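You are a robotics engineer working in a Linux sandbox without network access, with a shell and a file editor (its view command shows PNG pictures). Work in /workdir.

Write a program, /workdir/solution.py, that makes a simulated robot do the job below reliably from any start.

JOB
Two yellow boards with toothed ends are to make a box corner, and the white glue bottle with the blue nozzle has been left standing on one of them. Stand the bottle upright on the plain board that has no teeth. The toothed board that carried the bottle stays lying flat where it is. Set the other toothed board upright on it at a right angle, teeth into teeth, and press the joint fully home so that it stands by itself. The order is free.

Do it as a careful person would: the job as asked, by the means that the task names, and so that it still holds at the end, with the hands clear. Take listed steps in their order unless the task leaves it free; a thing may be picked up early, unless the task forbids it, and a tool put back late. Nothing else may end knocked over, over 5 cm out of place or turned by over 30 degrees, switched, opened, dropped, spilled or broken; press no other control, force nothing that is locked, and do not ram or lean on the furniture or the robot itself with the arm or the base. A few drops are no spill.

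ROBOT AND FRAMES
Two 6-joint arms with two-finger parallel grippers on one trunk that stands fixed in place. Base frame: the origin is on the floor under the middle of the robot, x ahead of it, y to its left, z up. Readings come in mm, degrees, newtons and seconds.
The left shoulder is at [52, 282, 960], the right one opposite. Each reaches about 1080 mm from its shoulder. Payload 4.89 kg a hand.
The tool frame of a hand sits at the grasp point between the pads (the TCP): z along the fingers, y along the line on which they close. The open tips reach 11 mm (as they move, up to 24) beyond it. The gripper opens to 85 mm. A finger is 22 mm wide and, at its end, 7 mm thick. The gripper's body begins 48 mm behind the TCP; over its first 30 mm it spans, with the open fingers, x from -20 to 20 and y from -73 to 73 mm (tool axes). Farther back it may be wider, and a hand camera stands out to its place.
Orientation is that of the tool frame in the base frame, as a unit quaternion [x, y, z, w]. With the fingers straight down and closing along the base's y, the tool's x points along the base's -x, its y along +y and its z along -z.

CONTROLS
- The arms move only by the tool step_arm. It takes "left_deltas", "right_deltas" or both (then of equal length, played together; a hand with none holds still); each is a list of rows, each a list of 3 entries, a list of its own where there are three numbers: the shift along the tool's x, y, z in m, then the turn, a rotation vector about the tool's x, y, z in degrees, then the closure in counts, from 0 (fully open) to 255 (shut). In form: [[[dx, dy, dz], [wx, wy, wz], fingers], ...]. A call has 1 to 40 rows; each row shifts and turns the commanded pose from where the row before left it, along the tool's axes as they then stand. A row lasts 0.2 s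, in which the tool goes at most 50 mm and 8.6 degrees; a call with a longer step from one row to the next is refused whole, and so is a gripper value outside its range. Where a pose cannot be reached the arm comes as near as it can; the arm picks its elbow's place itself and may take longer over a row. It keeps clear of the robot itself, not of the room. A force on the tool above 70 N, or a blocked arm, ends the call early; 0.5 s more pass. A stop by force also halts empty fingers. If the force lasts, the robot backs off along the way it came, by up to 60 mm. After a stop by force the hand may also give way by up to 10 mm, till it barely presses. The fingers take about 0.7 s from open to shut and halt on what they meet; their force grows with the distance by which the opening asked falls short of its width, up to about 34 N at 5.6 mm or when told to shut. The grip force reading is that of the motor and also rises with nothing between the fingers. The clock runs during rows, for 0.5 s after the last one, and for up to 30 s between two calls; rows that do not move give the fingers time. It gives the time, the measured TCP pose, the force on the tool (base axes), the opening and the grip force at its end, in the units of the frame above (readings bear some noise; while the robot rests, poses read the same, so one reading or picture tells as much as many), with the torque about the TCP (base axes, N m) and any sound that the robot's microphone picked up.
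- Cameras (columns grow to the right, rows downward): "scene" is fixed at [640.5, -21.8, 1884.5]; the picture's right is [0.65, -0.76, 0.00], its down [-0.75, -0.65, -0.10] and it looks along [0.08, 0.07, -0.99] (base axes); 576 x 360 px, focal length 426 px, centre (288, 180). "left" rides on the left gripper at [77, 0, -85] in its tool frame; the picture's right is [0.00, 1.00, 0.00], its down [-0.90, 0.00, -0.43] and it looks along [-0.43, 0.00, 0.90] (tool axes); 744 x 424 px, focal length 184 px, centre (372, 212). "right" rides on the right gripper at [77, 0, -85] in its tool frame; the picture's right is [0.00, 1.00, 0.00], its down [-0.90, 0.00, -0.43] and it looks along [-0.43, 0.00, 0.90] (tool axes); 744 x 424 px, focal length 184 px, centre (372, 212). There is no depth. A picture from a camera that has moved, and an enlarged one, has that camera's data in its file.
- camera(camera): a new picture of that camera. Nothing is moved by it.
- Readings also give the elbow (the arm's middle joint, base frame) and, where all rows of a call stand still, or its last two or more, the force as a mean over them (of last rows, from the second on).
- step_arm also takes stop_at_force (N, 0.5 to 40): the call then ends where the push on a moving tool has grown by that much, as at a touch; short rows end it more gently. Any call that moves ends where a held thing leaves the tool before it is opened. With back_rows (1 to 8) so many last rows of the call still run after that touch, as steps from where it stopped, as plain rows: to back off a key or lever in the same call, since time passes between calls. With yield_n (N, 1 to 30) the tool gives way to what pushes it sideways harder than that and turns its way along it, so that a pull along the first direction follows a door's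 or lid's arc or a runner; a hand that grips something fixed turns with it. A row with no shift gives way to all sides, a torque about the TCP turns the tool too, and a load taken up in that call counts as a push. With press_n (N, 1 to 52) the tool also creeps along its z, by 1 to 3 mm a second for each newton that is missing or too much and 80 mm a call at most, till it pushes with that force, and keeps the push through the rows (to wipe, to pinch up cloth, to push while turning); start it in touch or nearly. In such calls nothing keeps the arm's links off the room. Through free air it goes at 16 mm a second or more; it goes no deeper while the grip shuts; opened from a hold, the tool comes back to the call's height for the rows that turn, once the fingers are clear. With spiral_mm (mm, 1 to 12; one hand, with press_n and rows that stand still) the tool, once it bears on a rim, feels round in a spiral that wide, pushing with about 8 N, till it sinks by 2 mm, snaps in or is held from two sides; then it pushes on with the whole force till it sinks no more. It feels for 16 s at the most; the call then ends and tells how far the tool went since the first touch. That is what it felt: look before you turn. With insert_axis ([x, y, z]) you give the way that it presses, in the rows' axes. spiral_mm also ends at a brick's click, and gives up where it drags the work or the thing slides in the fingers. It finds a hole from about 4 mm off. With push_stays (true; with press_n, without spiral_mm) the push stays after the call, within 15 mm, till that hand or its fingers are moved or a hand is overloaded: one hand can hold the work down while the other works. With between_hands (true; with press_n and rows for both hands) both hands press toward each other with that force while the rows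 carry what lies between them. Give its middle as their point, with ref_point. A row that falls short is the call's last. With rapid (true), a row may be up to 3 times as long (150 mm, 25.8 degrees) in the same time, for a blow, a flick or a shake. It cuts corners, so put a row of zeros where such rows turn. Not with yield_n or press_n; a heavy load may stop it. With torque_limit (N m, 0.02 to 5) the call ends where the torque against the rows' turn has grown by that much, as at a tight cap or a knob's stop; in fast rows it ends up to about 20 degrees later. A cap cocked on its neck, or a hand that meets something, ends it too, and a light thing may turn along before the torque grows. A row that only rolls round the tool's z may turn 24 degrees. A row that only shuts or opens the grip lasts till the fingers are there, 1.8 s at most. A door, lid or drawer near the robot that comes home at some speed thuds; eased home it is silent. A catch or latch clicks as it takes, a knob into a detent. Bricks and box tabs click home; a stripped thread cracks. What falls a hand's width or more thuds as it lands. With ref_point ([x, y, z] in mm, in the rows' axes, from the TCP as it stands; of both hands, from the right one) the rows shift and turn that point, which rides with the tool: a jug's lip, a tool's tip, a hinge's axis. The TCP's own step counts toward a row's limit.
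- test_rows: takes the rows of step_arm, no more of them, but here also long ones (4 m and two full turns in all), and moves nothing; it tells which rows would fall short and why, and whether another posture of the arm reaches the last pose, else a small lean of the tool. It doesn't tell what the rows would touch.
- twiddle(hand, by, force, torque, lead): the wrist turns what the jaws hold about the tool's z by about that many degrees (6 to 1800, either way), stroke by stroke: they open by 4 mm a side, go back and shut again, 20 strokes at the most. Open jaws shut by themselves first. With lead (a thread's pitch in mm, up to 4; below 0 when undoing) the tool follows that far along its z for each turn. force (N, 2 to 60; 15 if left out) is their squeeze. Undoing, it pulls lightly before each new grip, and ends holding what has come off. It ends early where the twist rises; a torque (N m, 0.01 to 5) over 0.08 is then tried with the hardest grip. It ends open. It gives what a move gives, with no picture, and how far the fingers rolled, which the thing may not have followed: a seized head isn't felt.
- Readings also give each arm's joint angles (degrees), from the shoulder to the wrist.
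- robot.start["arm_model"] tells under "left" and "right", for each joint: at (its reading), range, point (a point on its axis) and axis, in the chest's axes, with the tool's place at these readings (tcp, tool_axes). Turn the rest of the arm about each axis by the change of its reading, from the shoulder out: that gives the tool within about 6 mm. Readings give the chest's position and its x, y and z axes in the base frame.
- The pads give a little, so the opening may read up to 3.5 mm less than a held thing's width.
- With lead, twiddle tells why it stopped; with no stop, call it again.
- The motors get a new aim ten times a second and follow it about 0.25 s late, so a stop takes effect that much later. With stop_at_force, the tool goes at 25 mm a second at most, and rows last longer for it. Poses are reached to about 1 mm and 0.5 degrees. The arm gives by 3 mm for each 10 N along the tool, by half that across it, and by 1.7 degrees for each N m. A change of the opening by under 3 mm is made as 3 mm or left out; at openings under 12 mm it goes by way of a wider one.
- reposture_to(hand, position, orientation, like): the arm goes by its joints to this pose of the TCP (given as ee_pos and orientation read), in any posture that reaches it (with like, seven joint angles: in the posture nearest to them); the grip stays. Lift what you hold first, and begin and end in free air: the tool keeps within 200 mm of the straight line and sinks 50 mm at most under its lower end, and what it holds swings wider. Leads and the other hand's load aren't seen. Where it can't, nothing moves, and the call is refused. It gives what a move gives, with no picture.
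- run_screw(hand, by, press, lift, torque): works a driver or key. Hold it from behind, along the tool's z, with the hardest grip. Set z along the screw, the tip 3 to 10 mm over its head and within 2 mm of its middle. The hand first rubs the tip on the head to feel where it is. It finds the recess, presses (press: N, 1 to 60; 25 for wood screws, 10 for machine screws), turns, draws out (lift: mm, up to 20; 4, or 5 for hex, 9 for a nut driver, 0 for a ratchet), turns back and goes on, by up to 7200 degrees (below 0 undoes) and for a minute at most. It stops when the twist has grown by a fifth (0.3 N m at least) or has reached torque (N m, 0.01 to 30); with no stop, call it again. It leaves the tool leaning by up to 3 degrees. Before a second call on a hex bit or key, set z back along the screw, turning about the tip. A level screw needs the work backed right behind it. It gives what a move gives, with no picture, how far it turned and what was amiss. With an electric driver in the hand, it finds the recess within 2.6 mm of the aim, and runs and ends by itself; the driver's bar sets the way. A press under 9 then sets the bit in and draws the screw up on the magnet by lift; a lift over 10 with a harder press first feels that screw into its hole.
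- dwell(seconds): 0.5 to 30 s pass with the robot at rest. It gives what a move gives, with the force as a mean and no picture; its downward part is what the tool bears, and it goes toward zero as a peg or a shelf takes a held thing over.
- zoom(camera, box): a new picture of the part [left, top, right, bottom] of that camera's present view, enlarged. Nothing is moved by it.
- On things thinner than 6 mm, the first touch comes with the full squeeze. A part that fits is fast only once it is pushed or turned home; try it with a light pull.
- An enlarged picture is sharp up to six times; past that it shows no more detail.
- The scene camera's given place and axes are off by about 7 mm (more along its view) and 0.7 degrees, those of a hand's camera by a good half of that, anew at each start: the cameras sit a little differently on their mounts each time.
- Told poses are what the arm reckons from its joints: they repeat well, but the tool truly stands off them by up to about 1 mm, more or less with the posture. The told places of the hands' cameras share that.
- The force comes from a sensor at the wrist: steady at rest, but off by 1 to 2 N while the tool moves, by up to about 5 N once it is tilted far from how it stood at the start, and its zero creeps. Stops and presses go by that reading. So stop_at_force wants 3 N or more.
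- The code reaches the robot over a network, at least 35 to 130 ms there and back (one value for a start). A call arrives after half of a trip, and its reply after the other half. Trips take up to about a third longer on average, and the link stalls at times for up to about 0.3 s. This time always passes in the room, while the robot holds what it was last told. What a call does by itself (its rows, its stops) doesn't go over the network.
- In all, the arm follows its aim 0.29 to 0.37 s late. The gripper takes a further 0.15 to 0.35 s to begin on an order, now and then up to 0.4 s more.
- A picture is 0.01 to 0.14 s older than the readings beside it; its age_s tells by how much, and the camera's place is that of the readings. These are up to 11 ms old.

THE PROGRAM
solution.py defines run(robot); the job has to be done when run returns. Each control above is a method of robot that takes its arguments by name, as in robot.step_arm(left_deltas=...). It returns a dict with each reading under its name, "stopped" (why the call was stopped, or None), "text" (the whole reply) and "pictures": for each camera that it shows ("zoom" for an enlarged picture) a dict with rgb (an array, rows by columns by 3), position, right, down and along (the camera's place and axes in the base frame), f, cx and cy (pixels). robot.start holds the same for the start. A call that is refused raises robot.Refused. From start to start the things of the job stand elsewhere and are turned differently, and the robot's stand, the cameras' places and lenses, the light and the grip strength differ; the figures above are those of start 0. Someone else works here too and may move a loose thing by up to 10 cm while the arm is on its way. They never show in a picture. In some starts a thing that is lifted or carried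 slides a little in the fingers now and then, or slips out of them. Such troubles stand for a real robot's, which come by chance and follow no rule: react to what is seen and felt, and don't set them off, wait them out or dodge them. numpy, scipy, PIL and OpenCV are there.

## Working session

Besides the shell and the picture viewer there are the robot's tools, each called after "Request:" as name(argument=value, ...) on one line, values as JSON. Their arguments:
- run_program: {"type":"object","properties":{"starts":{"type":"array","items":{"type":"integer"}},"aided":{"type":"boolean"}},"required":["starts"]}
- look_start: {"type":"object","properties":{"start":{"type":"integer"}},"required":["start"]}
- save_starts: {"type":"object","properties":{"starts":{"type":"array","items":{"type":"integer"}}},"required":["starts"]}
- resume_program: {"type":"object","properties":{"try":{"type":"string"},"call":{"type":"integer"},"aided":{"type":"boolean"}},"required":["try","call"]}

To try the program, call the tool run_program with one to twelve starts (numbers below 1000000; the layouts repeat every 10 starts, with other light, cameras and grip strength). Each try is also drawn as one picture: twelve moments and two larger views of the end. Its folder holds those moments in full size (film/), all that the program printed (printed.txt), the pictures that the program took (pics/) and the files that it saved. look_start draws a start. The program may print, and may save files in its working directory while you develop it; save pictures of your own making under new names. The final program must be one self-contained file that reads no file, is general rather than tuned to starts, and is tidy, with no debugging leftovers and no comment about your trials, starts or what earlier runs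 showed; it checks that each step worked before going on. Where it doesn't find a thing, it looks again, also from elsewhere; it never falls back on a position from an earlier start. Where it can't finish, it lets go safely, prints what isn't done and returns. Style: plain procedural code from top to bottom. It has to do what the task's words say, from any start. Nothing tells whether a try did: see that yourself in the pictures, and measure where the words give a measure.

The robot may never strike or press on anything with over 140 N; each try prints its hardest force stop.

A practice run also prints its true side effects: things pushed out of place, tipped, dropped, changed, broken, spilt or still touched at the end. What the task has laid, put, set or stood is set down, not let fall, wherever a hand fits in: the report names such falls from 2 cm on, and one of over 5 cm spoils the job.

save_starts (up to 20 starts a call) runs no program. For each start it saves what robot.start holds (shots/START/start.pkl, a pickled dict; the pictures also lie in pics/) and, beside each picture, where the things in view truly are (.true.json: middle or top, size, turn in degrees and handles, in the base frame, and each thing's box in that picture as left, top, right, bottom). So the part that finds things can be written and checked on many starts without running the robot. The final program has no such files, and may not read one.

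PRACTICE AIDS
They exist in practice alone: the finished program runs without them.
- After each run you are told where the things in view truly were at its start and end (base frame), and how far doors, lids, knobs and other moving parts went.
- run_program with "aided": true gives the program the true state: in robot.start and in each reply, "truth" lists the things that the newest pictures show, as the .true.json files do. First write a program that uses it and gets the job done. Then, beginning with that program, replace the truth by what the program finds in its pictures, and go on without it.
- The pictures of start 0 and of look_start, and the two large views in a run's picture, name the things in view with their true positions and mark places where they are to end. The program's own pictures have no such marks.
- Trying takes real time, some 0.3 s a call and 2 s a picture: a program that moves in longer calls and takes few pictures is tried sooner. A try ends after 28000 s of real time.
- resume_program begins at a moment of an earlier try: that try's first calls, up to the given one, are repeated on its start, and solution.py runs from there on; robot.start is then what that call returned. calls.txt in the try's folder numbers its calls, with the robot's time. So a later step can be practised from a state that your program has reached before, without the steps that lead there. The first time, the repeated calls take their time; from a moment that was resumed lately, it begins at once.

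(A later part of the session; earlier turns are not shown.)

Request:
run_program(starts=[1,2,3,4,5,6,7,8,9,10,11,12], aided=true)

```text
start 1: the program ran to its end; ended at 88 s after 63 calls; force stops 0; side effects: none; picture: runs/008_start1/film.png
truly, at the start (base frame, mm): glue bottle middle [710.0, -20.0, 976.0], turned -90.0 degrees; uncut blank middle [798.0, 259.0, 879.0], turned 178.0 degrees; yellow pine side board middle [697.0, -60.0, 879.0], turned -90.0 degrees
truly, at the end (base frame, mm): glue bottle middle [797.0, 260.0, 976.0], turned -88.0 degrees; uncut blank middle [798.0, 259.0, 879.0], turned 178.0 degrees; yellow pine side board middle [695.0, -61.0, 879.0], turned -90.0 degrees; yellow pine end board middle [694.0, -154.0, 973.0], turned -90.0 degrees
6.8  []
      truth 66.8 end board [698.0, -153.0, 991.0] -90.0 0 [889.0, 1094.0]
   look rel [-0.29  1.18 18.85] ang [ 0.04 -0.08 -0.31] pu [ 695.56 -150.09  898.64] pf [ 695.38 -148.91  879.79] 0.85 0.84
SWEEP
move right [ 695.3 -150.7 1080.7] -> [ 694.6 -151.9 1079.5] ang [-0.4  0.3  0.2] F [1.8, -2.7, -3.4] T [0.11, 0.18, 0.2] w 18.9 31.0 t 69.3  []
      truth 69.3 end board [696.0, -152.0, 989.0] -90.0 0 [886.0, 1091.0]
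   look rel [ 1.53  0.59 16.19] ang [ 0.05 -0.06 -0.38] pu [ 693.76 -149.49  895.98] pf [ 695.38 -148.92  879.79] 0.9 0.11
move right [ 695.3 -150.7 1067.5] -> [ 693.9 -152.6 1067.1] ang [-0.2  0.3  0.2] F [1.4, -2.3, -2.7] T [0.24, 0.25, 0.23] w 18.9 31.1 t 72.4  []
      truth 72.4 side board [696.0, -59.0, 879.0] -90.0 0 [870.0, 889.0]
      truth 72.4 end board [695.0, -153.0, 976.0] -90.0 0 [874.0, 1079.0]
   look rel [1.96 0.53 3.62] ang [ 0.27 -0.16 -0.44] pu [ 693.4  -149.44  883.41] pf [ 695.38 -148.92  879.79] 0.93 0.13
move right [ 695.3 -150.7 1062.5] -> [ 693.9 -152.5 1064.7] ang [-0.1  0.3  0.1] F [1.3, -2.0, 4.1] T [0.19, 0.36, 0.17] w 18.9 31.0 t 74.7  []
      truth 74.7 end board [695.0, -152.0, 974.0] -90.0 0 [871.0, 1077.0]
move right [ 695.3 -150.7 1057.5] -> [ 693.2 -152.5 1064.4] ang [-0.1 -0.3  0.1] F [1.9, -2.2, 12.7] T [0.15, 0.34, 0.19] w 18.9 30.7 t 76.9  []
move right [ 695.3 -150.7 1055.5] -> [ 693.  -152.5 1064.3] ang [-0.1 -0.5  0.1] F [2.1, -1.9, 14.6] T [0.14, 0.3, 0.14] w 18.9 31.0 t 78.6  []
move right [ 695.3 -150.7 1053.5] -> [ 693.3 -152.4 1064. ] ang [-0.2 -0.8  0.1] F [2.1, -2.9, 17.9] T [0.16, 0.19, 0.32] w 18.9 31.0 t 80.4  []
move right [ 695.3 -150.7 1051.5] -> [ 694.1 -152.9 1062.9] ang [-0.  -1.2  0.1] F [5.4, -3.6, 19.6] T [0.22, 0.01, 0.28] w 18.9 31.4 t 82.1  ['heard: snap']
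      truth 82.1 end board [695.0, -153.0, 973.0] -90.0 0 [870.0, 1075.0]
move right [ 694.1 -152.9 1062.9] -> [ 692.8 -154.  1062.9] ang [-0.1  0.2 -0. ] F [3.0, -0.2, 0.1] T [0.37, 0.09, 0.11] w 18.9 30.9 t 84.1  []
      truth 84.1 side board [695.0, -61.0, 880.0] -90.0 0 [870.0, 889.0]
      truth 84.1 end board [694.0, -154.0, 973.0] -90.0 0 [870.0, 1075.0]
move right [ 694.1 -152.9 1062.9] -> [ 692.8 -154.  1062.9] ang [-0.1  0.2 -0. ] F [1.4, -2.3, 0.6] T [0.26, 0.21, 0.23] w 58.5 0.0 t 86.0  []
      truth 86.0 side board [695.0, -61.0, 879.0] -90.0 0 [870.0, 889.0]
move right [ 692.8 -154.  1122.9] -> [ 691.5 -155.2 1122. ] ang [ 0.   0.1 -0. ] F [1.3, -1.9, 0.6] T [0.22, 0.19, 0.18] w 58.5 0.1 t 87.6  []

start 2: the program ran to its end; ended at 83 s after 60 calls; force stops 0; side effects: none; picture: runs/008_start2/film.png
truly, at the start (base frame, mm): glue bottle middle [760.0, 30.0, 976.0], turned -90.0 degrees; uncut blank middle [809.0, 482.0, 879.0], turned -72.0 degrees; yellow pine side board middle [747.0, -10.0, 879.0], turned -90.0 degrees; yellow pine end board middle [915.0, -233.0, 879.0], turned 90.0 degrees
truly, at the end (base frame, mm): glue bottle middle [808.0, 482.0, 976.0], turned -84.0 degrees; uncut blank middle [809.0, 482.0, 879.0], turned -72.0 degrees; yellow pine side board middle [747.0, -10.0, 879.0], turned -90.0 degrees; yellow pine end board middle [746.0, -104.0, 973.0], turned -90.0 degrees
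ng [ 0.12 -0.38 -0.13] pu [ 747.26 -100.14  906.84] pf [746.22 -99.83 879.51] 0.88 0.8
move right [ 749.5 -101.5 1090.9] -> [ 749.2 -102.2 1090.5] ang [-0.1  0.1  0.1] F [0.7, 1.4, -3.6] T [-0.1, 0.09, -0.2] w 18.8 33.0 t 64.1  []
      truth 64.1 end board [748.0, -103.0, 994.0] -90.0 0 [891.0, 1097.0]
   look rel [ 0.12  0.9  21.86] ang [ 0.04  0.21 -0.2 ] pu [ 746.13 -100.69  901.35] pf [746.22 -99.84 879.5 ] 0.88 0.81
move right [ 749.5 -101.5 1086.1] -> [ 748.2 -102.8 1085.7] ang [-0.1  0.1  0.1] F [0.9, 1.4, -2.9] T [-0.1, 0.18, -0.21] w 18.8 33.0 t 66.8  []
      truth 66.8 end board [747.0, -103.0, 989.0] -90.0 0 [886.0, 1092.0]
   look rel [ 0.29  1.26 16.41] ang [ 0.06  0.23 -0.23] pu [ 745.66 -101.07  895.92] pf [745.93 -99.84 879.5 ] 0.94 0.66
move right [ 749.5 -101.5 1072.6] -> [ 749. -102. 1072.] ang [-0.1  0.1  0.1] F [1.1, 1.7, -2.9] T [-0.18, 0.19, -0.23] w 18.8 32.5 t 69.9  []
      truth 69.9 end board [748.0, -103.0, 975.0] -90.0 0 [872.0, 1078.0]
   look rel [-0.22  0.82  2.65] ang [ 0.02  0.24 -0.21] pu [ 746.24 -100.66  882.15] pf [746.01 -99.85 879.5 ] 0.88 0.6
move right [ 749.5 -101.5 1067.6] -> [ 748.3 -102.3 1070.5] ang [-0.1 -0.1  0.1] F [1.3, 1.4, 2.9] T [-0.12, 0.16, -0.2] w 18.8 33.0 t 72.2  []
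      truth 72.2 end board [747.0, -103.0, 974.0] -90.0 0 [871.0, 1077.0]
move right [ 749.5 -101.5 1062.6] -> [ 747.3 -102.3 1070.7] ang [-0.1 -0.3  0.1] F [1.4, 1.8, 12.1] T [-0.17, 0.16, -0.23] w 18.8 32.9 t 74.3  []
move right [ 749.5 -101.5 1060.6] -> [ 747.5 -102.7 1070.5] ang [-0.1 -0.5  0.1] F [1.3, 1.8, 15.8] T [-0.15, 0.17, -0.24] w 18.8 32.0 t 76.1  []
move right [ 749.5 -101.5 1058.6] -> [ 747.9 -103.1 1069.1] ang [-0.1 -0.9  0. ] F [4.1, 0.9, 16.9] T [-0.12, 0.03, -0.23] w 18.8 32.8 t 77.8  ['heard: snap']
      truth 77.8 end board [747.0, -103.0, 973.0] -90.0 0 [870.0, 1075.0]
move right [ 747.9 -103.1 1069.1] -> [ 747.1 -103.4 1069.2] ang [ 0.  -0.1 -0.1] F [3.5, 3.1, -0.1] T [0.06, 0.01, -0.42] w 18.8 32.7 t 79.7  []
      truth 79.7 side board [747.0, -10.0, 880.0] -90.0 0 [870.0, 889.0]
      truth 79.7 end board [746.0, -104.0, 973.0] -90.0 0 [870.0, 1075.0]
move right [ 747.9 -103.1 1069.1] -> [ 747.1 -103.6 1069.2] ang [-0.  -0.1 -0. ] F [0.2, 1.1, 0.3] T [-0.17, 0.15, -0.24] w 58.5 0.0 t 81.6  []
      truth 81.6 side board [747.0, -10.0, 879.0] -90.0 0 [870.0, 889.0]
move right [ 747.1 -103.6 1129.2] -> [ 745.8 -103.8 1129.1] ang [-0.3 -0.1  0.2] F [1.5, 2.7, -0.4] T [-0.24, 0.12, -0.37] w 58.5 0.1 t 83.1  []

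start 3: the program ran to its end; ended at 98 s after 76 calls; force stops 0; side effects: none; picture: runs/008_start3/film.png
truly, at the start (base frame, mm): glue bottle middle [710.0, 30.0, 976.0], turned -90.0 degrees; uncut blank middle [762.0, 277.0, 879.0], turned -152.0 degrees; yellow pine side board middle [697.0, -10.0, 879.0], turned -90.0 degrees
truly, at the end (base frame, mm): glue bottle middle [761.0, 277.0, 976.0], turned -90.0 degrees; uncut blank middle [762.0, 277.0, 879.0], turned -152.0 degrees; yellow pine side board middle [697.0, -11.0, 879.0], turned -90.0 degrees; yellow pine end board middle [696.0, -104.0, 973.0], turned -90.0 degrees
.07 -0.02] pu [704.15 -99.37 899.84] pf [702.28 -98.65 878.22] 0.87 0.8
TRY 2
move right [ 697.3 -101.2 1086.8] -> [ 696.6 -101.8 1085.5] ang [-0.2  0.2  0.3] F [-1.2, 1.1, -4.1] T [-0.13, -0.15, -0.1] w 18.8 37.7 t 78.9  []
      truth 78.9 end board [698.0, -102.0, 994.0] -90.0 0 [891.0, 1096.0]
   look rel [-0.11  0.43 21.54] ang [ 0.12  0.01 -0.  ] pu [702.34 -99.14 899.76] pf [702.29 -98.66 878.22] 0.86 0.81
move right [ 697.3 -101.2 1082.2] -> [ 696.7 -101.7 1081.2] ang [-0.3  0.3  0.4] F [-1.5, 0.4, -4.5] T [-0.15, -0.21, -0.01] w 18.8 37.5 t 81.4  []
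      truth 81.4 end board [698.0, -103.0, 990.0] -90.0 0 [887.0, 1092.0]
   look rel [-0.07  0.67 17.01] ang [ 0.1   0.12 -0.  ] pu [702.34 -99.37 895.23] pf [702.31 -98.67 878.22] 0.91 0.64
move right [ 697.3 -101.2 1068.2] -> [ 696.5 -102.6 1067.2] ang [-0.2  0.3  0.3] F [-1.9, 0.6, -4.6] T [-0.07, -0.25, -0.01] w 18.8 37.6 t 84.7  []
      truth 84.7 end board [698.0, -103.0, 975.0] -90.0 0 [873.0, 1078.0]
   look rel [-0.12  1.05  2.73] ang [ 0.1   0.17 -0.01] pu [702.41 -99.73 880.95] pf [702.29 -98.67 878.23] 0.94 0.64
move right [ 697.3 -101.2 1063.2] -> [ 695.9 -102.3 1065.7] ang [-0.2  0.   0.3] F [-1.0, 0.7, 4.3] T [-0.13, -0.1, -0.04] w 18.8 38.0 t 87.0  []
      truth 87.0 end board [697.0, -103.0, 974.0] -90.0 0 [871.0, 1076.0]
move right [ 697.3 -101.2 1058.2] -> [ 695.5 -102.3 1065.6] ang [-0.1 -0.2  0.4] F [-1.5, 0.3, 11.2] T [-0.15, -0.12, -0.01] w 18.8 38.2 t 89.1  []
move right [ 697.3 -101.2 1056.2] -> [ 695.7 -102.4 1065.3] ang [-0.1 -0.6  0.4] F [-1.4, 0.3, 14.8] T [-0.13, -0.32, 0.01] w 18.8 37.8 t 90.8  []
move right [ 697.3 -101.2 1054.2] -> [ 695.9 -102.9 1064.2] ang [-0.1 -0.8  0.3] F [1.1, -0.4, 16.5] T [-0.1, -0.4, -0.02] w 18.8 38.1 t 92.5  ['heard: snap']
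      truth 92.5 end board [697.0, -103.0, 973.0] -90.0 0 [870.0, 1075.0]
move right [ 695.9 -102.9 1064.2] -> [ 694.9 -103.7 1064.2] ang [-0.1  0.1 -0.1] F [0.6, 2.9, -0.6] T [0.0, -0.3, -0.16] w 18.8 37.3 t 94.4  []
      truth 94.4 side board [697.0, -11.0, 880.0] -90.0 0 [870.0, 889.0]
      truth 94.4 end board [696.0, -104.0, 973.0] -90.0 0 [870.0, 1075.0]
move right [ 695.9 -102.9 1064.2] -> [ 694.9 -103.7 1064.2] ang [-0.1  0.1 -0.1] F [-1.7, 0.9, -0.3] T [-0.11, -0.2, -0.07] w 58.4 0.0 t 96.3  []
      truth 96.3 side board [697.0, -11.0, 879.0] -90.0 0 [870.0, 889.0]
move right [ 694.9 -103.7 1124.2] -> [ 694.  -104.1 1122.9] ang [-0.3 -0.1  0.1] F [-1.0, 0.0, -1.0] T [-0.04, -0.21, 0.0] w 58.4 0.1 t 97.8  []

start 4: the program ran to its end; ended at 99 s after 68 calls; force stops 0; side effects: pine side on the floor; pine side was pushed out of place; pine end is still touched; picture: runs/008_start4/film.png
truly, at the start (base frame, mm): glue bottle middle [660.0, -20.0, 976.0], turned -90.0 degrees; uncut blank middle [744.0, 406.0, 879.0], turned -60.0 degrees; yellow pine side board middle [647.0, -60.0, 879.0], turned -90.0 degrees; yellow pine end board middle [815.0, -283.0, 879.0], turned 90.0 degrees
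truly, at the end (base frame, mm): glue bottle middle [743.0, 407.0, 976.0], turned -90.0 degrees; uncut blank middle [744.0, 406.0, 879.0], turned -60.0 degrees; yellow pine side board middle [350.0, 32.0, 34.0], turned 144.0 degrees
 -0.4] F [-1.3, 0.9, 18.1] T [-0.32, -0.15, -0.25] w 18.7 43.3 t 77.8  []
      truth 77.8 side board [345.0, 27.0, 35.0] 145.0 12 [0.0, 69.0]
move right [ 573.2 -119.5 1066.6] -> [ 571.9 -121.5 1080.9] ang [ 0.3 -1.3 -0.4] F [-1.6, 0.9, 21.2] T [-0.2, -0.36, -0.22] w 18.7 43.3 t 79.5  []
      truth 79.5 side board [345.0, 28.0, 34.0] 145.0 12 [0.0, 69.0]
      truth 79.5 end board [583.0, -123.0, 972.0] -91.0 7 [860.0, 1083.0]
move right [ 573.2 -119.5 1064.6] -> [ 571.8 -121.4 1080.8] ang [ 0.2 -1.6 -0.5] F [-1.5, 0.9, 25.5] T [-0.26, -0.42, -0.25] w 18.7 43.0 t 81.1  []
      truth 81.1 side board [348.0, 30.0, 34.0] 145.0 12 [0.0, 69.0]
move right [ 573.2 -119.5 1062.6] -> [ 571.4 -121.4 1080.6] ang [ 0.2 -1.8 -0.2] F [-1.2, 1.1, 29.8] T [-0.28, -0.48, -0.3] w 18.7 42.7 t 82.8  []
      truth 82.8 side board [350.0, 32.0, 34.0] 144.0 11 [0.0, 68.0]
      truth 82.8 end board [583.0, -122.0, 971.0] -91.0 7 [860.0, 1083.0]
move right [ 573.2 -119.5 1060.6] -> [ 571.4 -121.7 1080.4] ang [ 0.3 -2.  -0.3] F [-1.2, 0.9, 33.2] T [-0.27, -0.56, -0.3] w 18.7 42.5 t 84.5  []
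      truth 84.5 end board [583.0, -123.0, 971.0] -91.0 7 [860.0, 1083.0]
move right [ 573.2 -119.5 1058.6] -> [ 571.4 -121.7 1079.9] ang [ 0.3 -2.4 -0.3] F [-0.7, 0.3, 36.4] T [-0.28, -0.79, -0.27] w 18.7 43.1 t 86.2  []
      truth 86.2 end board [583.0, -122.0, 971.0] -91.0 7 [860.0, 1083.0]
move right [ 573.2 -119.5 1056.6] -> [ 571.  -121.1 1078.8] ang [ 0.1 -2.5 -0.4] F [-1.0, -0.1, 37.1] T [-0.24, -0.78, -0.24] w 18.7 42.5 t 87.8  []
move right [ 573.2 -119.5 1054.6] -> [ 571.8 -121.2 1077.2] ang [ 0.2 -2.5 -0.3] F [-0.7, 0.3, 36.5] T [-0.29, -0.79, -0.28] w 18.7 43.1 t 89.5  []
move right [ 573.2 -119.5 1052.6] -> [ 571.5 -121.5 1074.7] ang [ 0.2 -2.5 -0.3] F [-1.4, 0.4, 36.8] T [-0.28, -0.72, -0.28] w 18.7 42.5 t 91.2  []
move right [ 573.2 -119.5 1050.6] -> [ 571.9 -121.6 1073. ] ang [ 0.3 -2.5 -0.2] F [-1.4, 0.7, 37.7] T [-0.25, -0.72, -0.27] w 18.7 42.6 t 92.8  []
move right [ 571.9 -121.6 1073. ] -> [ 571.7 -123.6 1073.2] ang [-0.1 -0.1 -0. ] F [0.6, 2.3, -6.4] T [-0.2, -0.19, -0.24] w 18.7 42.7 t 95.5  []
      truth 95.5 end board [583.0, -124.0, 972.0] -91.0 7 [859.0, 1084.0]
move right [ 571.9 -121.6 1073. ] -> [ 572.  -123.6 1073.7] ang [-0.1 -0.1 -0. ] F [0.6, 2.5, -2.6] T [-0.22, -0.21, -0.26] w 58.3 0.0 t 97.0  ['heard: thud, thud']
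move right [ 572.  -123.6 1133.7] -> [ 571.9 -125.5 1134.6] ang [0. 0. 0.] F [1.2, 2.4, -3.1] T [-0.22, -0.2, -0.27] w 58.3 0.0 t 98.4  []

start 5: the program ran to its end; ended at 96 s after 70 calls; force stops 0; side effects: none; picture: runs/008_start5/film.png
truly, at the start (base frame, mm): glue bottle middle [710.0, -20.0, 976.0], turned -90.0 degrees; uncut blank middle [745.0, 256.0, 879.0], turned 89.0 degrees; yellow pine side board middle [697.0, -60.0, 879.0], turned -90.0 degrees; yellow pine end board middle [865.0, -283.0, 879.0], turned 90.0 degrees
truly, at the end (base frame, mm): glue bottle middle [745.0, 256.0, 976.0], turned -90.0 degrees; uncut blank middle [745.0, 256.0, 879.0], turned 89.0 degrees; yellow pine side board middle [698.0, -60.0, 879.0], turned -90.0 degrees; yellow pine end board middle [698.0, -154.0, 973.0], turned -90.0 degrees
    truth 76.6 end board [697.0, -154.0, 991.0] -90.0 0 [889.0, 1094.0]
   look rel [ 0.11  0.91 18.98] ang [ 0.15 -0.12 -0.13] pu [ 695.84 -156.6   898.31] pf [ 696.05 -155.61  879.33] 0.93 0.98
SWEEP
move right [ 700.7 -152.  1086.6] -> [ 699.  -152.9 1087.6] ang [-0.3  0.   0. ] F [-0.3, -3.5, -2.8] T [0.34, 0.13, 0.38] w 18.8 42.5 t 79.2  []
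      truth 79.2 side board [698.0, -60.0, 879.0] -90.0 0 [870.0, 889.0]
      truth 79.2 end board [699.0, -154.0, 990.0] -90.0 0 [887.0, 1092.0]
   look rel [-0.87  1.09 17.12] ang [ 0.08  0.06 -0.14] pu [ 697.15 -156.79  896.46] pf [ 696.38 -155.62  879.34] 0.86 0.43
move right [ 700.7 -152.  1072.5] -> [ 699.5 -152.9 1073.5] ang [-0.2  0.   0.1] F [0.5, -3.1, -1.6] T [0.35, 0.22, 0.41] w 18.8 42.6 t 82.6  []
      truth 82.6 end board [699.0, -153.0, 976.0] -90.0 0 [873.0, 1078.0]
   look rel [-1.21  0.94  3.07] ang [ 0.19  0.05 -0.07] pu [ 697.55 -156.57  882.42] pf [ 696.36 -155.62  879.34] 0.84 0.32
move right [ 700.7 -152.  1067.5] -> [ 698.7 -152.5 1071.8] ang [-0.3 -0.2  0. ] F [0.8, -4.2, 6.3] T [0.35, 0.24, 0.48] w 18.8 43.0 t 85.0  []
      truth 85.0 end board [699.0, -153.0, 974.0] -90.0 0 [871.0, 1077.0]
move right [ 700.7 -152.  1062.5] -> [ 698.5 -152.7 1071.6] ang [-0.2 -0.5  0.1] F [0.0, -4.3, 14.9] T [0.37, 0.29, 0.5] w 18.8 42.4 t 87.1  []
move right [ 700.7 -152.  1060.5] -> [ 698.2 -152.7 1071.6] ang [-0.2 -0.6  0.1] F [0.6, -4.4, 17.0] T [0.33, 0.29, 0.5] w 18.8 42.5 t 88.9  []
      truth 88.9 end board [698.0, -153.0, 974.0] -90.0 0 [871.0, 1077.0]
move right [ 700.7 -152.  1058.5] -> [ 698.9 -152.  1070.6] ang [-0.2 -1.   0.1] F [4.5, -0.8, 20.3] T [0.22, 0.14, 0.41] w 18.8 42.9 t 90.7  ['heard: snap']
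      truth 90.7 side board [699.0, -60.0, 880.0] -90.0 0 [870.0, 889.0]
      truth 90.7 end board [699.0, -153.0, 973.0] -90.0 0 [871.0, 1075.0]
move right [ 698.9 -152.  1070.6] -> [ 697.5 -153.1 1070.7] ang [-0.  -0.1 -0.3] F [1.8, -2.4, -1.8] T [0.34, 0.08, 0.26] w 18.8 43.2 t 92.9  []
      truth 92.9 side board [698.0, -60.0, 880.0] -90.0 0 [870.0, 889.0]
      truth 92.9 end board [698.0, -154.0, 973.0] -90.0 0 [871.0, 1076.0]
move right [ 698.9 -152.  1070.6] -> [ 696.6 -152.9 1071.2] ang [-0.6 -0.   0.4] F [-1.1, -5.0, -0.3] T [0.33, 0.02, 0.45] w 58.5 0.1 t 94.5  []
      truth 94.5 side board [698.0, -60.0, 879.0] -90.0 0 [870.0, 889.0]
move right [ 696.6 -152.9 1131.2] -> [ 694.6 -154.1 1131.9] ang [-0.4 -0.1  0.2] F [0.5, -3.5, 0.7] T [0.37, 0.09, 0.38] w 58.5 0.1 t 96.1  []

start 6: the program ran to its end; ended at 101 s after 68 calls; force stops 0; side effects: none; picture: runs/008_start6/film.png
truly, at the start (base frame, mm): glue bottle middle [760.0, 80.0, 976.0], turned -90.0 degrees; uncut blank middle [863.0, 329.0, 879.0], turned 109.0 degrees; yellow pine side board middle [747.0, 40.0, 879.0], turned -90.0 degrees
truly, at the end (base frame, mm): glue bottle middle [832.0, 329.0, 976.0], turned -91.0 degrees; uncut blank middle [863.0, 329.0, 879.0], turned 109.0 degrees; yellow pine side board middle [721.0, 56.0, 879.0], turned -94.0 degrees; yellow pine end board middle [739.0, -52.0, 973.0], turned -93.0 degrees
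9.2 43.3 t 77.5  []
      truth 77.5 side board [722.0, 56.0, 881.0] -94.0 4 [866.0, 896.0]
move right [ 723.6  -33.1 1084.4] -> [ 722.7  -35.4 1097.6] ang [ 0.1 -1.4  0.1] F [8.8, -2.3, 22.5] T [0.11, -0.02, 0.12] w 19.2 43.8 t 79.3  []
move right [ 723.6  -33.1 1082.4] -> [ 721.8  -35.5 1097.3] ang [ 0.  -1.7 -0.1] F [9.7, -2.1, 25.5] T [0.09, -0.08, 0.11] w 19.2 44.2 t 81.1  []
move right [ 723.6  -33.1 1080.4] -> [ 721.9  -35.3 1097.1] ang [ 0.1 -2.1  0.1] F [9.9, -2.6, 29.1] T [0.11, -0.17, 0.17] w 19.2 43.6 t 83.0  []
      truth 83.0 side board [721.0, 56.0, 881.0] -94.0 3 [866.0, 896.0]
move right [ 723.6  -33.1 1078.4] -> [ 722.9  -35.5 1096.8] ang [ 0.2 -2.3  0. ] F [10.9, -2.2, 32.1] T [0.07, -0.19, 0.12] w 19.2 43.8 t 84.9  []
      truth 84.9 end board [735.0, -44.0, 975.0] -92.0 5 [868.0, 1082.0]
move right [ 723.6  -33.1 1076.4] -> [ 722.7  -35.7 1096.5] ang [ 0.1 -2.3 -0. ] F [11.3, -2.4, 33.7] T [0.05, -0.28, 0.13] w 19.2 43.8 t 86.7  []
move right [ 723.6  -33.1 1074.4] -> [ 722.3  -35.5 1093.6] ang [-0.2 -2.3  0.1] F [11.1, -3.1, 33.9] T [-0.09, -0.26, 0.17] w 19.2 43.5 t 88.5  []
      truth 88.5 end board [735.0, -44.0, 975.0] -93.0 5 [868.0, 1082.0]
move right [ 723.6  -33.1 1072.4] -> [ 722.2  -35.9 1091.4] ang [-0.5 -2.3  0.1] F [11.0, -3.3, 34.0] T [-0.26, -0.29, 0.17] w 19.2 43.7 t 90.3  []
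move right [ 723.6  -33.1 1070.4] -> [ 722.   -35.8 1089.4] ang [-0.6 -2.3  0.2] F [11.1, -4.0, 34.2] T [-0.33, -0.25, 0.16] w 19.2 44.3 t 92.1  []
      truth 92.1 side board [720.0, 56.0, 881.0] -94.0 2 [867.0, 894.0]
move right [ 723.6  -33.1 1068.4] -> [ 722.6  -36.2 1087.3] ang [-0.7 -2.3  0.1] F [11.5, -4.5, 33.6] T [-0.4, -0.29, 0.17] w 19.2 43.8 t 93.9  []
      truth 93.9 side board [720.0, 56.0, 880.0] -94.0 2 [868.0, 893.0]
move right [ 722.6  -36.2 1087.3] -> [ 721.5  -38.4 1087.1] ang [-0.3 -0.2  0.1] F [4.7, -2.1, 0.2] T [0.22, 0.29, 0.13] w 19.2 43.6 t 96.5  []
      truth 96.5 side board [720.0, 56.0, 881.0] -94.0 2 [867.0, 894.0]
      truth 96.5 end board [735.0, -45.0, 975.0] -92.0 4 [869.0, 1081.0]
move right [ 722.6  -36.2 1087.3] -> [ 721.8  -38.4 1087.1] ang [-0.3 -0.1  0.1] F [3.6, -2.3, -1.6] T [0.25, 0.17, 0.19] w 58.4 0.0 t 99.0  []
      truth 99.0 side board [721.0, 56.0, 879.0] -94.0 0 [870.0, 889.0]
      truth 99.0 end board [739.0, -52.0, 973.0] -93.0 1 [870.0, 1075.0]
move right [ 721.8  -38.4 1147.1] -> [ 720.7  -40.1 1145.8] ang [-0.   0.1  0.1] F [3.5, -2.0, -2.0] T [0.21, 0.11, 0.14] w 58.4 0.1 t 100.4  []

start 7: the program ran to its end; ended at 94 s after 61 calls; force stops 0; side effects: none; picture: runs/008_start7/film.png
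truly, at the start (base frame, mm): glue bottle middle [710.0, 30.0, 976.0], turned -90.0 degrees; uncut blank middle [854.0, 377.0, 879.0], turned 51.0 degrees; yellow pine side board middle [697.0, -10.0, 879.0], turned -90.0 degrees; yellow pine end board middle [865.0, -233.0, 879.0], turned 90.0 degrees
truly, at the end (base frame, mm): glue bottle middle [803.0, 245.0, 957.0], turned -90.0 degrees; uncut blank middle [854.0, 378.0, 879.0], turned 52.0 degrees; yellow pine side board middle [698.0, -10.0, 879.0], turned -90.0 degrees; yellow pine end board middle [698.0, -104.0, 973.0], turned -90.0 degrees
 [898.0, 1103.0]
   look rel [ 1.03  0.55 28.07] ang [-0.11 -0.01 -0.04] pu [ 693.74 -106.52  898.54] pf [ 694.93 -105.91  870.48] 0.79 0.82
move right [ 698.5 -101.8 1085.7] -> [ 697.3 -102.6 1085.3] ang [-0.5  0.   0. ] F [-0.7, 0.3, -1.6] T [0.0, 0.12, -0.03] w 18.8 24.9 t 74.4  []
      truth 74.4 end board [698.0, -103.0, 994.0] -90.0 0 [891.0, 1097.0]
   look rel [-0.15  1.71 21.75] ang [-0.02 -0.05 -0.02] pu [ 694.95 -107.66  892.22] pf [ 694.93 -105.91  870.47] 0.85 0.78
move right [ 698.5 -101.8 1080.9] -> [ 697.3 -103.3 1080.6] ang [-0.5  0.   0. ] F [-0.4, 0.6, -1.6] T [-0.03, 0.14, -0.06] w 18.8 24.1 t 77.0  []
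      truth 77.0 end board [698.0, -104.0, 989.0] -90.0 0 [886.0, 1092.0]
   look rel [-0.02  2.12 16.32] ang [-0.03  0.13 -0.01] pu [ 694.89 -108.06  886.78] pf [ 694.96 -105.92  870.46] 0.88 0.6
move right [ 698.5 -101.8 1067.6] -> [ 697.8 -102.  1066.9] ang [-0.7  0.   0.1] F [-0.2, 0.4, -2.0] T [-0.07, 0.13, -0.05] w 18.8 24.8 t 80.2  []
      truth 80.2 side board [698.0, -10.0, 879.0] -90.0 0 [870.0, 889.0]
      truth 80.2 end board [698.0, -103.0, 975.0] -90.0 0 [873.0, 1078.0]
   look rel [-0.09  1.15  2.78] ang [-0.21  0.18  0.09] pu [ 695.34 -107.08  873.24] pf [ 695.27 -105.92  870.46] 0.87 0.53
move right [ 698.5 -101.8 1062.6] -> [ 697.7 -102.4 1065.3] ang [-0.5 -0.1 -0.1] F [-1.0, 0.9, 6.5] T [-0.09, 0.15, -0.11] w 18.8 25.2 t 82.5  []
      truth 82.5 end board [698.0, -103.0, 974.0] -90.0 0 [871.0, 1076.0]
move right [ 698.5 -101.8 1057.6] -> [ 696.8 -102.6 1065.1] ang [-0.5 -0.6  0. ] F [-0.4, 0.7, 15.7] T [-0.1, 0.07, -0.08] w 18.8 25.3 t 84.7  []
move right [ 698.5 -101.8 1055.6] -> [ 696.9 -103.  1065. ] ang [-0.4 -0.9 -0. ] F [-0.2, 0.7, 17.9] T [-0.06, -0.02, -0.07] w 18.8 24.4 t 86.5  []
move right [ 698.5 -101.8 1053.6] -> [ 697.1 -103.1 1064.2] ang [-0.5 -1.1 -0.1] F [1.0, -1.0, 19.6] T [-0.03, -0.1, -0.07] w 18.8 24.7 t 88.3  ['heard: snap']
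      truth 88.3 end board [698.0, -103.0, 973.0] -90.0 0 [871.0, 1076.0]
move right [ 697.1 -103.1 1064.2] -> [ 696.8 -103.4 1064.2] ang [-0.1  0.2 -0.2] F [1.1, 3.1, 1.5] T [0.14, 0.0, -0.14] w 18.8 25.0 t 90.2  []
      truth 90.2 end board [698.0, -104.0, 973.0] -90.0 0 [871.0, 1076.0]
move right [ 697.1 -103.1 1064.2] -> [ 696.8 -103.4 1064.3] ang [-0.1  0.2 -0.2] F [-0.4, 0.4, 2.1] T [-0.01, 0.14, -0.05] w 58.8 0.0 t 92.2  []
move right [ 696.8 -103.4 1124.3] -> [ 696.1 -103.6 1123.4] ang [-0.5  0.1  0.2] F [0.0, 0.9, 1.9] T [-0.08, 0.15, -0.11] w 58.8 0.1 t 93.8  []

start 8: the program ran to its end; ended at 81 s after 60 calls; force stops 0; side effects: none; picture: runs/008_start8/film.png
truly, at the start (base frame, mm): glue bottle middle [760.0, 80.0, 976.0], turned -90.0 degrees; uncut blank middle [822.0, 318.0, 879.0], turned 52.0 degrees; yellow pine side board middle [747.0, 40.0, 879.0], turned -90.0 degrees
truly, at the end (base frame, mm): glue bottle middle [821.0, 318.0, 976.0], turned -90.0 degrees; uncut blank middle [822.0, 318.0, 879.0], turned 52.0 degrees; yellow pine side board middle [746.0, 40.0, 879.0], turned -90.0 degrees; yellow pine end board middle [747.0, -53.0, 973.0], turned -90.0 degrees
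6 1084.2] ang [-0.2 -0.1  0.1] F [-1.5, -0.3, -4.2] T [0.06, -0.18, 0.04] w 18.8 23.2 t 62.6  []
      truth 62.6 end board [747.0, -54.0, 994.0] -90.0 0 [891.0, 1096.0]
   look rel [ 0.14  1.08 21.59] ang [-0.09  0.16  0.11] pu [742.68 -43.95 901.59] pf [742.71 -42.88 880.  ] 0.93 0.76
move right [ 748.3  -53.6 1078.9] -> [ 747.7  -54.5 1079.9] ang [-0.2 -0.1  0.1] F [-1.2, -0.5, -4.6] T [0.08, -0.16, 0.09] w 18.8 23.2 t 65.0  []
      truth 65.0 end board [748.0, -54.0, 990.0] -90.0 0 [887.0, 1092.0]
   look rel [-0.1   1.01 17.15] ang [-0.05  0.22  0.06] pu [742.87 -43.89 897.15] pf [742.68 -42.89 879.99] 0.88 0.7
move right [ 748.3  -53.6 1064.7] -> [ 747.1  -53.9 1065.9] ang [-0.2 -0.1  0. ] F [-1.1, -0.4, -4.5] T [0.04, -0.16, 0.06] w 18.8 22.6 t 68.3  []
      truth 68.3 end board [747.0, -53.0, 975.0] -90.0 0 [873.0, 1078.0]
   look rel [0.08 0.95 2.56] ang [ 0.05  0.16 -0.04] pu [742.6  -43.86 882.56] pf [742.67 -42.91 880.  ] 0.97 0.81
move right [ 748.3  -53.6 1059.7] -> [ 746.5  -53.9 1064.4] ang [-0.3 -0.4 -0. ] F [-0.9, -1.0, 3.3] T [0.03, -0.21, 0.08] w 18.8 23.1 t 70.5  []
      truth 70.5 end board [747.0, -53.0, 974.0] -90.0 0 [871.0, 1077.0]
move right [ 748.3  -53.6 1054.7] -> [ 745.8  -54.1 1064.3] ang [-0.2 -0.7  0.1] F [-1.1, -1.3, 11.7] T [0.02, -0.23, 0.08] w 18.8 23.5 t 72.6  []
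move right [ 748.3  -53.6 1052.7] -> [ 746.1  -54.2 1064. ] ang [-0.1 -1.1  0. ] F [-0.1, -1.3, 15.0] T [0.03, -0.3, 0.06] w 18.8 23.4 t 74.3  []
      truth 74.3 end board [747.0, -54.0, 974.0] -90.0 0 [871.0, 1077.0]
move right [ 748.3  -53.6 1050.7] -> [ 746.7  -53.4 1062.9] ang [-0.3 -1.1 -0. ] F [3.2, 1.1, 16.4] T [-0.15, -0.29, 0.07] w 19.2 22.7 t 76.0  ['heard: snap']
      truth 76.0 side board [747.0, 40.0, 880.0] -90.0 0 [870.0, 889.0]
      truth 76.0 end board [747.0, -53.0, 973.0] -90.0 0 [870.0, 1075.0]
move right [ 746.7  -53.4 1062.9] -> [ 745.5  -53.6 1063. ] ang [-0.1  0.  -0.2] F [0.1, -0.5, -7.4] T [0.0, -0.21, -0.05] w 18.8 23.1 t 78.2  []
      truth 78.2 end board [746.0, -53.0, 973.0] -90.0 0 [871.0, 1075.0]
move right [ 746.7  -53.4 1062.9] -> [ 745.5  -53.6 1064.1] ang [-0.1 -0.   0.3] F [-1.0, -0.2, -0.8] T [0.05, -0.15, 0.03] w 58.8 0.0 t 79.7  []
      truth 79.7 side board [746.0, 40.0, 879.0] -90.0 0 [870.0, 889.0]
      truth 79.7 end board [747.0, -53.0, 973.0] -90.0 0 [870.0, 1075.0]
move right [ 745.5  -53.6 1124.1] -> [ 743.8  -53.2 1125.3] ang [0. 0. 0.] F [-0.9, 0.4, -1.6] T [-0.02, -0.24, -0.04] w 58.8 0.0 t 81.2  []

start 9: the program ran to its end; ended at 82 s after 62 calls; force stops 0; side effects: none; picture: runs/008_start9/film.png
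truly, at the start (base frame, mm): glue bottle middle [710.0, 30.0, 976.0], turned -90.0 degrees; uncut blank middle [761.0, 308.0, 879.0], turned -148.0 degrees; yellow pine side board middle [697.0, -10.0, 879.0], turned -90.0 degrees
truly, at the end (base frame, mm): glue bottle middle [762.0, 309.0, 976.0], turned -84.0 degrees; uncut blank middle [761.0, 308.0, 879.0], turned -148.0 degrees; yellow pine side board middle [696.0, -10.0, 879.0], turned -90.0 degrees; yellow pine end board middle [696.0, -103.0, 974.0], turned -90.0 degrees
4.1 side board [697.0, -10.0, 880.0] -90.0 0 [870.0, 889.0]
      truth 64.1 end board [698.0, -104.0, 991.0] -90.0 0 [889.0, 1094.0]
   look rel [-0.83  1.43 19.25] ang [-0.05 -0.17  0.25] pu [ 695.28 -109.53  899.92] pf [ 694.23 -108.2   880.67] 0.91 0.81
SWEEP
move right [ 696.7 -103.1 1091.8] -> [ 696.8 -103.  1091.3] ang [-0.3 -0.4 -0.1] F [2.9, 0.0, -2.1] T [-0.03, 0.44, 0.01] w 18.9 41.8 t 67.0  []
      truth 67.0 side board [697.0, -10.0, 879.0] -90.0 0 [870.0, 889.0]
      truth 67.0 end board [696.0, -103.0, 989.0] -90.0 0 [886.0, 1091.0]
   look rel [ 1.18  1.33 16.06] ang [-0.11 -0.22  0.18] pu [ 693.23 -109.45  896.76] pf [ 694.23 -108.21  880.68] 0.92 0.06
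move right [ 696.7 -103.1 1078.7] -> [ 696.9 -103.5 1077.8] ang [-0.  -0.2 -0.1] F [3.2, 0.5, -0.9] T [-0.11, 0.31, -0.11] w 18.9 42.2 t 70.0  []
      truth 70.0 side board [696.0, -10.0, 879.0] -90.0 0 [870.0, 889.0]
      truth 70.0 end board [695.0, -103.0, 975.0] -90.0 0 [872.0, 1078.0]
   look rel [1.51 1.08 2.4 ] ang [ 0.13 -0.25  0.07] pu [ 692.75 -109.29  883.11] pf [ 694.23 -108.22  880.69] 0.84 0.11
move right [ 696.7 -103.1 1073.7] -> [ 696.6 -103.5 1076.8] ang [-0.  -0.4 -0.1] F [2.9, 0.0, 6.8] T [-0.09, 0.39, -0.05] w 18.9 42.4 t 72.2  []
      truth 72.2 end board [695.0, -103.0, 974.0] -90.0 0 [871.0, 1077.0]
move right [ 696.7 -103.1 1068.7] -> [ 696.1 -103.5 1076.7] ang [ 0.1 -0.5 -0.1] F [2.7, -0.2, 13.9] T [-0.12, 0.51, -0.05] w 18.9 41.4 t 74.2  []
move right [ 696.7 -103.1 1066.7] -> [ 695.6 -103.4 1076.6] ang [ 0.  -0.6 -0.2] F [2.3, 0.1, 17.3] T [-0.17, 0.43, -0.07] w 18.9 42.1 t 75.8  []
move right [ 696.7 -103.1 1064.7] -> [ 697.4 -103.5 1075.5] ang [ 0.2 -1.1 -0.2] F [8.5, 0.8, 19.9] T [-0.07, 0.28, -0.01] w 18.9 41.9 t 77.5  ['heard: snap']
      truth 77.5 side board [696.0, -10.0, 880.0] -90.0 0 [870.0, 889.0]
      truth 77.5 end board [696.0, -103.0, 973.0] -90.0 0 [871.0, 1076.0]
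move right [ 697.4 -103.5 1075.5] -> [ 697.9 -103.5 1075.5] ang [0.  0.1 0. ] F [2.6, 0.2, 1.7] T [-0.09, 0.32, 0.01] w 18.9 41.6 t 79.3  []
      truth 79.3 side board [696.0, -10.0, 879.0] -90.0 0 [870.0, 889.0]
move right [ 697.4 -103.5 1075.5] -> [ 698.7 -106.6 1074.5] ang [ 0.1 -0.1 -0.3] F [5.1, -6.9, 0.7] T [0.12, 0.49, -0.04] w 57.7 0.0 t 80.8  ['heard: pop']
      truth 80.8 end board [696.0, -103.0, 974.0] -90.0 0 [872.0, 1076.0]
move right [ 698.7 -106.6 1134.5] -> [ 698.  -106.8 1134.5] ang [-0.2 -0.1  0.2] F [2.4, 0.4, 2.1] T [-0.02, 0.41, -0.02] w 58.5 0.1 t 82.0  []

start 10: the program ran to its end; ended at 97 s after 76 calls; force stops 0; side effects: none; picture: runs/008_start10/film.png
truly, at the start (base frame, mm): glue bottle middle [710.0, 30.0, 976.0], turned -90.0 degrees; uncut blank middle [760.0, 303.0, 879.0], turned 12.0 degrees; yellow pine side board middle [697.0, -10.0, 879.0], turned -90.0 degrees; yellow pine end board middle [865.0, -233.0, 879.0], turned 90.0 degrees
truly, at the end (base frame, mm): glue bottle middle [759.0, 302.0, 976.0], turned -90.0 degrees; uncut blank middle [760.0, 303.0, 879.0], turned 12.0 degrees; yellow pine side board middle [697.0, -11.0, 879.0], turned -90.0 degrees; yellow pine end board middle [697.0, -105.0, 973.0], turned -90.0 degrees
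8.9 25.2 t 78.6  []
      truth 78.6 end board [697.0, -103.0, 994.0] -90.0 1 [891.0, 1096.0]
   look rel [-0.05  1.1  21.46] ang [ 0.02 -0.11  0.02] pu [695.1  -99.63 902.4 ] pf [695.04 -98.6  880.94] 0.85 0.8
move right [ 699.1 -101.3 1082. ] -> [ 699.1 -102.3 1082.7] ang [-0.1 -0.3 -0. ] F [0.9, -0.5, -4.3] T [0.05, 0.04, 0.09] w 18.9 25.0 t 81.1  []
      truth 81.1 end board [697.0, -103.0, 990.0] -90.0 1 [887.0, 1092.0]
   look rel [-0.19  0.91 16.98] ang [-0.08  0.07 -0.05] pu [695.25 -99.46 897.92] pf [695.06 -98.61 880.94] 0.88 0.63
move right [ 699.1 -101.3 1068. ] -> [ 698.6 -102.8 1068.9] ang [-0.1 -0.4 -0. ] F [1.2, -1.1, -3.6] T [0.17, 0.12, 0.17] w 18.9 25.3 t 84.4  []
      truth 84.4 end board [697.0, -103.0, 976.0] -90.0 0 [873.0, 1078.0]
   look rel [0.12 1.13 3.07] ang [-0.12 -0.05 -0.02] pu [694.85 -99.73 884.01] pf [694.97 -98.61 880.94] 0.87 0.61
move right [ 699.1 -101.3 1063. ] -> [ 697.9 -102.4 1067.2] ang [-0.1 -0.6 -0. ] F [1.5, -0.4, 3.7] T [0.15, -0.01, 0.1] w 18.9 24.9 t 86.6  []
      truth 86.6 end board [697.0, -103.0, 974.0] -90.0 1 [871.0, 1077.0]
move right [ 699.1 -101.3 1058. ] -> [ 697.5 -102.2 1067. ] ang [-0.3 -1.   0. ] F [1.3, -0.7, 12.3] T [0.05, -0.09, 0.1] w 18.9 24.9 t 88.7  []
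      truth 88.7 end board [697.0, -102.0, 974.0] -90.0 1 [871.0, 1077.0]
move right [ 699.1 -101.3 1056. ] -> [ 697.9 -102.5 1066.8] ang [-0.2 -1.1 -0.1] F [1.9, -1.0, 13.8] T [0.13, -0.13, 0.15] w 18.9 24.5 t 90.4  []
      truth 90.4 end board [697.0, -103.0, 974.0] -90.0 1 [871.0, 1077.0]
move right [ 699.1 -101.3 1054. ] -> [ 698.5 -103.6 1065.5] ang [-0.  -1.4 -0.2] F [2.9, -4.1, 15.0] T [0.16, -0.29, 0.08] w 19.1 25.7 t 92.0  ['heard: snap']
      truth 92.0 end board [697.0, -103.0, 973.0] -90.0 0 [870.0, 1075.0]
move right [ 698.5 -103.6 1065.5] -> [ 697.4 -104.9 1065.7] ang [-0.1 -0.3  0.1] F [0.3, -0.3, -6.0] T [0.31, 0.11, 0.09] w 19.1 25.3 t 93.9  []
      truth 93.9 side board [697.0, -11.0, 880.0] -90.0 0 [870.0, 890.0]
      truth 93.9 end board [696.0, -104.0, 973.0] -90.0 0 [870.0, 1076.0]
move right [ 698.5 -103.6 1065.5] -> [ 697.5 -104.8 1066.6] ang [-0.1 -0.3  0.1] F [0.9, -0.9, -0.6] T [0.11, 0.02, 0.13] w 58.9 0.1 t 95.4  []
      truth 95.4 side board [697.0, -11.0, 879.0] -90.0 0 [870.0, 889.0]
      truth 95.4 end board [697.0, -105.0, 973.0] -90.0 0 [870.0, 1075.0]
move right [ 697.5 -104.8 1126.6] -> [ 695.7 -105.9 1127. ] ang [-0.3 -0.1  0.2] F [1.2, -1.3, -1.2] T [0.15, -0.01, 0.17] w 58.9 0.1 t 96.8  []

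start 11: the program ran to its end; ended at 98 s after 70 calls; force stops 0; side effects: none; picture: runs/008_start11/film.png
truly, at the start (base frame, mm): glue bottle middle [710.0, -20.0, 976.0], turned -90.0 degrees; uncut blank middle [798.0, 259.0, 879.0], turned 179.0 degrees; yellow pine side board middle [697.0, -60.0, 879.0], turned -90.0 degrees; yellow pine end board middle [865.0, -283.0, 879.0], turned 90.0 degrees
truly, at the end (base frame, mm): glue bottle middle [796.0, 260.0, 976.0], turned -90.0 degrees; uncut blank middle [798.0, 259.0, 879.0], turned 178.0 degrees; yellow pine side board middle [700.0, -60.0, 879.0], turned -90.0 degrees; yellow pine end board middle [699.0, -154.0, 974.0], turned -90.0 degrees
 0.59  1.62 19.1 ] ang [ 0.07 -0.17 -0.02] pu [ 694.67 -151.26  899.54] pf [ 695.43 -149.66  880.44] 0.86 0.65
SWEEP
move right [ 700.2 -151.6 1080.5] -> [ 700.  -153.2 1080. ] ang [-0.3  0.2  0.4] F [-1.0, 0.0, -2.6] T [0.02, 0.05, -0.04] w 18.8 22.8 t 80.4  []
      truth 80.4 side board [698.0, -60.0, 879.0] -90.0 0 [870.0, 889.0]
      truth 80.4 end board [700.0, -153.0, 989.0] -90.0 0 [886.0, 1092.0]
   look rel [-2.17  1.42 16.23] ang [0.07 0.29 0.03] pu [ 697.45 -151.06  896.69] pf [ 695.43 -149.66  880.45] 0.8 0.07
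move right [ 700.2 -151.6 1067.3] -> [ 700.1 -152.5 1066.8] ang [-0.4  0.2  0.4] F [-0.7, -0.5, -2.0] T [0.02, 0.24, 0.18] w 18.8 23.2 t 83.6  []
      truth 83.6 side board [699.0, -60.0, 879.0] -89.0 0 [870.0, 889.0]
      truth 83.6 end board [700.0, -153.0, 976.0] -90.0 1 [873.0, 1079.0]
   look rel [-2.31  1.14  2.96] ang [-0.07  0.34  0.07] pu [ 697.72 -150.81  883.43] pf [ 695.44 -149.67  880.45] 0.79 0.17
move right [ 700.2 -151.6 1062.3] -> [ 700.1 -152.7 1065.2] ang [-0.4  0.1  0.2] F [-1.0, -1.0, 7.2] T [0.04, 0.28, 0.15] w 18.8 22.7 t 86.0  []
      truth 86.0 side board [699.0, -60.0, 879.0] -90.0 0 [870.0, 889.0]
      truth 86.0 end board [700.0, -153.0, 974.0] -90.0 0 [871.0, 1077.0]
move right [ 700.2 -151.6 1057.3] -> [ 699.2 -152.7 1065. ] ang [-0.4 -0.5  0.1] F [-0.7, -0.9, 14.6] T [0.03, 0.15, 0.09] w 18.8 23.1 t 88.2  []
move right [ 700.2 -151.6 1055.3] -> [ 699.  -152.9 1064.8] ang [-0.4 -0.8  0.1] F [0.4, -0.6, 18.3] T [0.0, 0.09, 0.06] w 18.8 22.8 t 90.0  []
move right [ 700.2 -151.6 1053.3] -> [ 698.8 -153.1 1063.9] ang [-0.4 -1.1  0.1] F [-0.1, -1.2, 20.9] T [0.04, -0.05, 0.08] w 18.8 22.6 t 91.8  ['heard: snap']
      truth 91.8 end board [700.0, -153.0, 973.0] -90.0 0 [871.0, 1076.0]
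move right [ 698.8 -153.1 1063.9] -> [ 698.5 -153.5 1064.1] ang [-0.1  0.1 -0.3] F [1.1, 2.0, 2.2] T [0.11, 0.2, -0.04] w 18.8 22.9 t 93.8  []
      truth 93.8 side board [699.0, -60.0, 880.0] -90.0 0 [870.0, 889.0]
      truth 93.8 end board [699.0, -154.0, 973.0] -90.0 0 [871.0, 1076.0]
move right [ 698.8 -153.1 1063.9] -> [ 698.5 -153.5 1064.1] ang [-0.1  0.1 -0.6] F [-0.2, -0.4, 2.0] T [0.07, 0.19, 0.0] w 58.8 0.0 t 96.2  ['heard: pop']
      truth 96.2 side board [700.0, -60.0, 879.0] -90.0 0 [870.0, 889.0]
      truth 96.2 end board [699.0, -154.0, 974.0] -90.0 0 [871.0, 1077.0]
move right [ 698.5 -153.5 1124.1] -> [ 698.3 -154.7 1123.6] ang [-0.3  0.4  0. ] F [-1.2, -0.3, 1.0] T [0.06, 0.01, -0.02] w 58.8 0.0 t 97.8  []

start 12: the program ran to its end; ended at 108 s after 68 calls; force stops 0; side effects: none; picture: runs/008_start12/film.png
truly, at the start (base frame, mm): glue bottle middle [760.0, 30.0, 976.0], turned -90.0 degrees; uncut blank middle [809.0, 482.0, 879.0], turned -72.0 degrees; yellow pine side board middle [747.0, -10.0, 879.0], turned -90.0 degrees
truly, at the end (base frame, mm): glue bottle middle [808.0, 483.0, 976.0], turned -85.0 degrees; uncut blank middle [809.0, 482.0, 879.0], turned -72.0 degrees; yellow pine side board middle [747.0, -10.0, 879.0], turned -90.0 degrees; yellow pine end board middle [903.0, -133.0, 972.0], turned -90.0 degrees
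.19] pu [ 746.96 -103.29  896.76] pf [ 746.44 -103.28  879.39] 0.22 0.96
move right [ 591.2  -75.4 1110.3] -> [ 590.6  -73.9 1112.3] ang [ 0.3 -0.1 -0.2] F [-0.1, -3.2, -0.1] T [0.33, -0.04, 0.35] w 0.0 22.6 t 79.8  []
   look rel [-0.49  0.22  3.77] ang [ 0.12 -0.08 -0.19] pu [ 746.94 -103.51  883.16] pf [ 746.42 -103.29  879.39] 0.22 0.89
move right [ 591.2  -75.4 1105.3] -> [ 590.8  -73.9 1107. ] ang [ 0.3 -0.1 -0.2] F [-0.1, -3.5, -0.1] T [0.36, -0.03, 0.37] w 0.0 23.0 t 82.4  []
move right [ 591.2  -75.4 1100.3] -> [ 590.5  -74.1 1101.7] ang [ 0.3 -0.1 -0.2] F [-0.1, -3.3, 0.3] T [0.33, -0.01, 0.33] w 0.0 22.3 t 84.6  []
move right [ 591.2  -75.4 1098.3] -> [ 590.4  -74.  1099.8] ang [ 0.3 -0.1 -0.2] F [-0.4, -3.5, 0.1] T [0.35, -0.06, 0.35] w 0.0 22.9 t 86.3  []
move right [ 591.2  -75.4 1096.3] -> [ 590.6  -74.  1097.7] ang [ 0.3 -0.1 -0.2] F [-0.2, -3.3, 0.0] T [0.33, -0.04, 0.35] w 0.0 22.8 t 88.1  []
move right [ 591.2  -75.4 1094.3] -> [ 590.4  -74.  1095.8] ang [ 0.3 -0.1 -0.2] F [-0.1, -3.2, 0.3] T [0.31, 0.0, 0.35] w 0.0 22.3 t 89.9  []
move right [ 591.2  -75.4 1092.3] -> [ 590.5  -73.9 1093.6] ang [ 0.3 -0.1 -0.2] F [-0.2, -3.1, -0.2] T [0.31, -0.05, 0.31] w 0.0 22.5 t 91.7  []
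move right [ 591.2  -75.4 1090.3] -> [ 590.5  -73.9 1091.6] ang [ 0.3 -0.1 -0.2] F [-0.4, -3.3, 0.1] T [0.32, -0.05, 0.34] w 0.0 22.6 t 93.5  []
move right [ 591.2  -75.4 1088.3] -> [ 590.5  -74.2 1090. ] ang [ 0.3 -0.1 -0.2] F [-0.5, -3.0, 0.1] T [0.3, -0.06, 0.3] w 0.0 22.7 t 95.3  []
move right [ 591.2  -75.4 1086.3] -> [ 590.5  -74.2 1088.1] ang [ 0.3 -0.1 -0.2] F [0.1, -2.9, 0.3] T [0.28, 0.02, 0.29] w 0.0 22.8 t 97.1  []
move right [ 591.2  -75.4 1084.3] -> [ 590.4  -74.1 1085.9] ang [ 0.3 -0.1 -0.2] F [-0.3, -3.0, 0.1] T [0.3, -0.04, 0.32] w 0.0 22.4 t 98.9  []
move right [ 591.2  -75.4 1082.3] -> [ 590.2  -74.1 1083.8] ang [ 0.3 -0.1 -0.2] F [-0.3, -3.0, 0.3] T [0.3, -0.01, 0.29] w 0.0 22.9 t 100.7  []
move right [ 591.2  -75.4 1080.3] -> [ 590.5  -74.1 1081.8] ang [ 0.3 -0.1 -0.2] F [-0.2, -3.0, -0.2] T [0.3, -0.05, 0.31] w 0.0 22.8 t 102.5  []
move right [ 590.5  -74.1 1081.8] -> [ 589.9  -72.4 1083.7] ang [0. 0. 0.] F [0.0, -3.3, -0.3] T [0.33, -0.05, 0.35] w 0.0 22.5 t 103.8  []
move right [ 590.5  -74.1 1081.8] -> [ 589.9  -72.4 1083.7] ang [0. 0. 0.] F [0.0, -3.4, -0.4] T [0.33, -0.06, 0.34] w 58.8 0.1 t 105.8  []
move right [ 589.9  -72.4 1143.7] -> [ 588.9  -71.  1145.2] ang [0. 0. 0.] F [-0.1, -3.1, -0.9] T [0.32, -0.13, 0.31] w 58.8 0.1 t 107.4  []
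```

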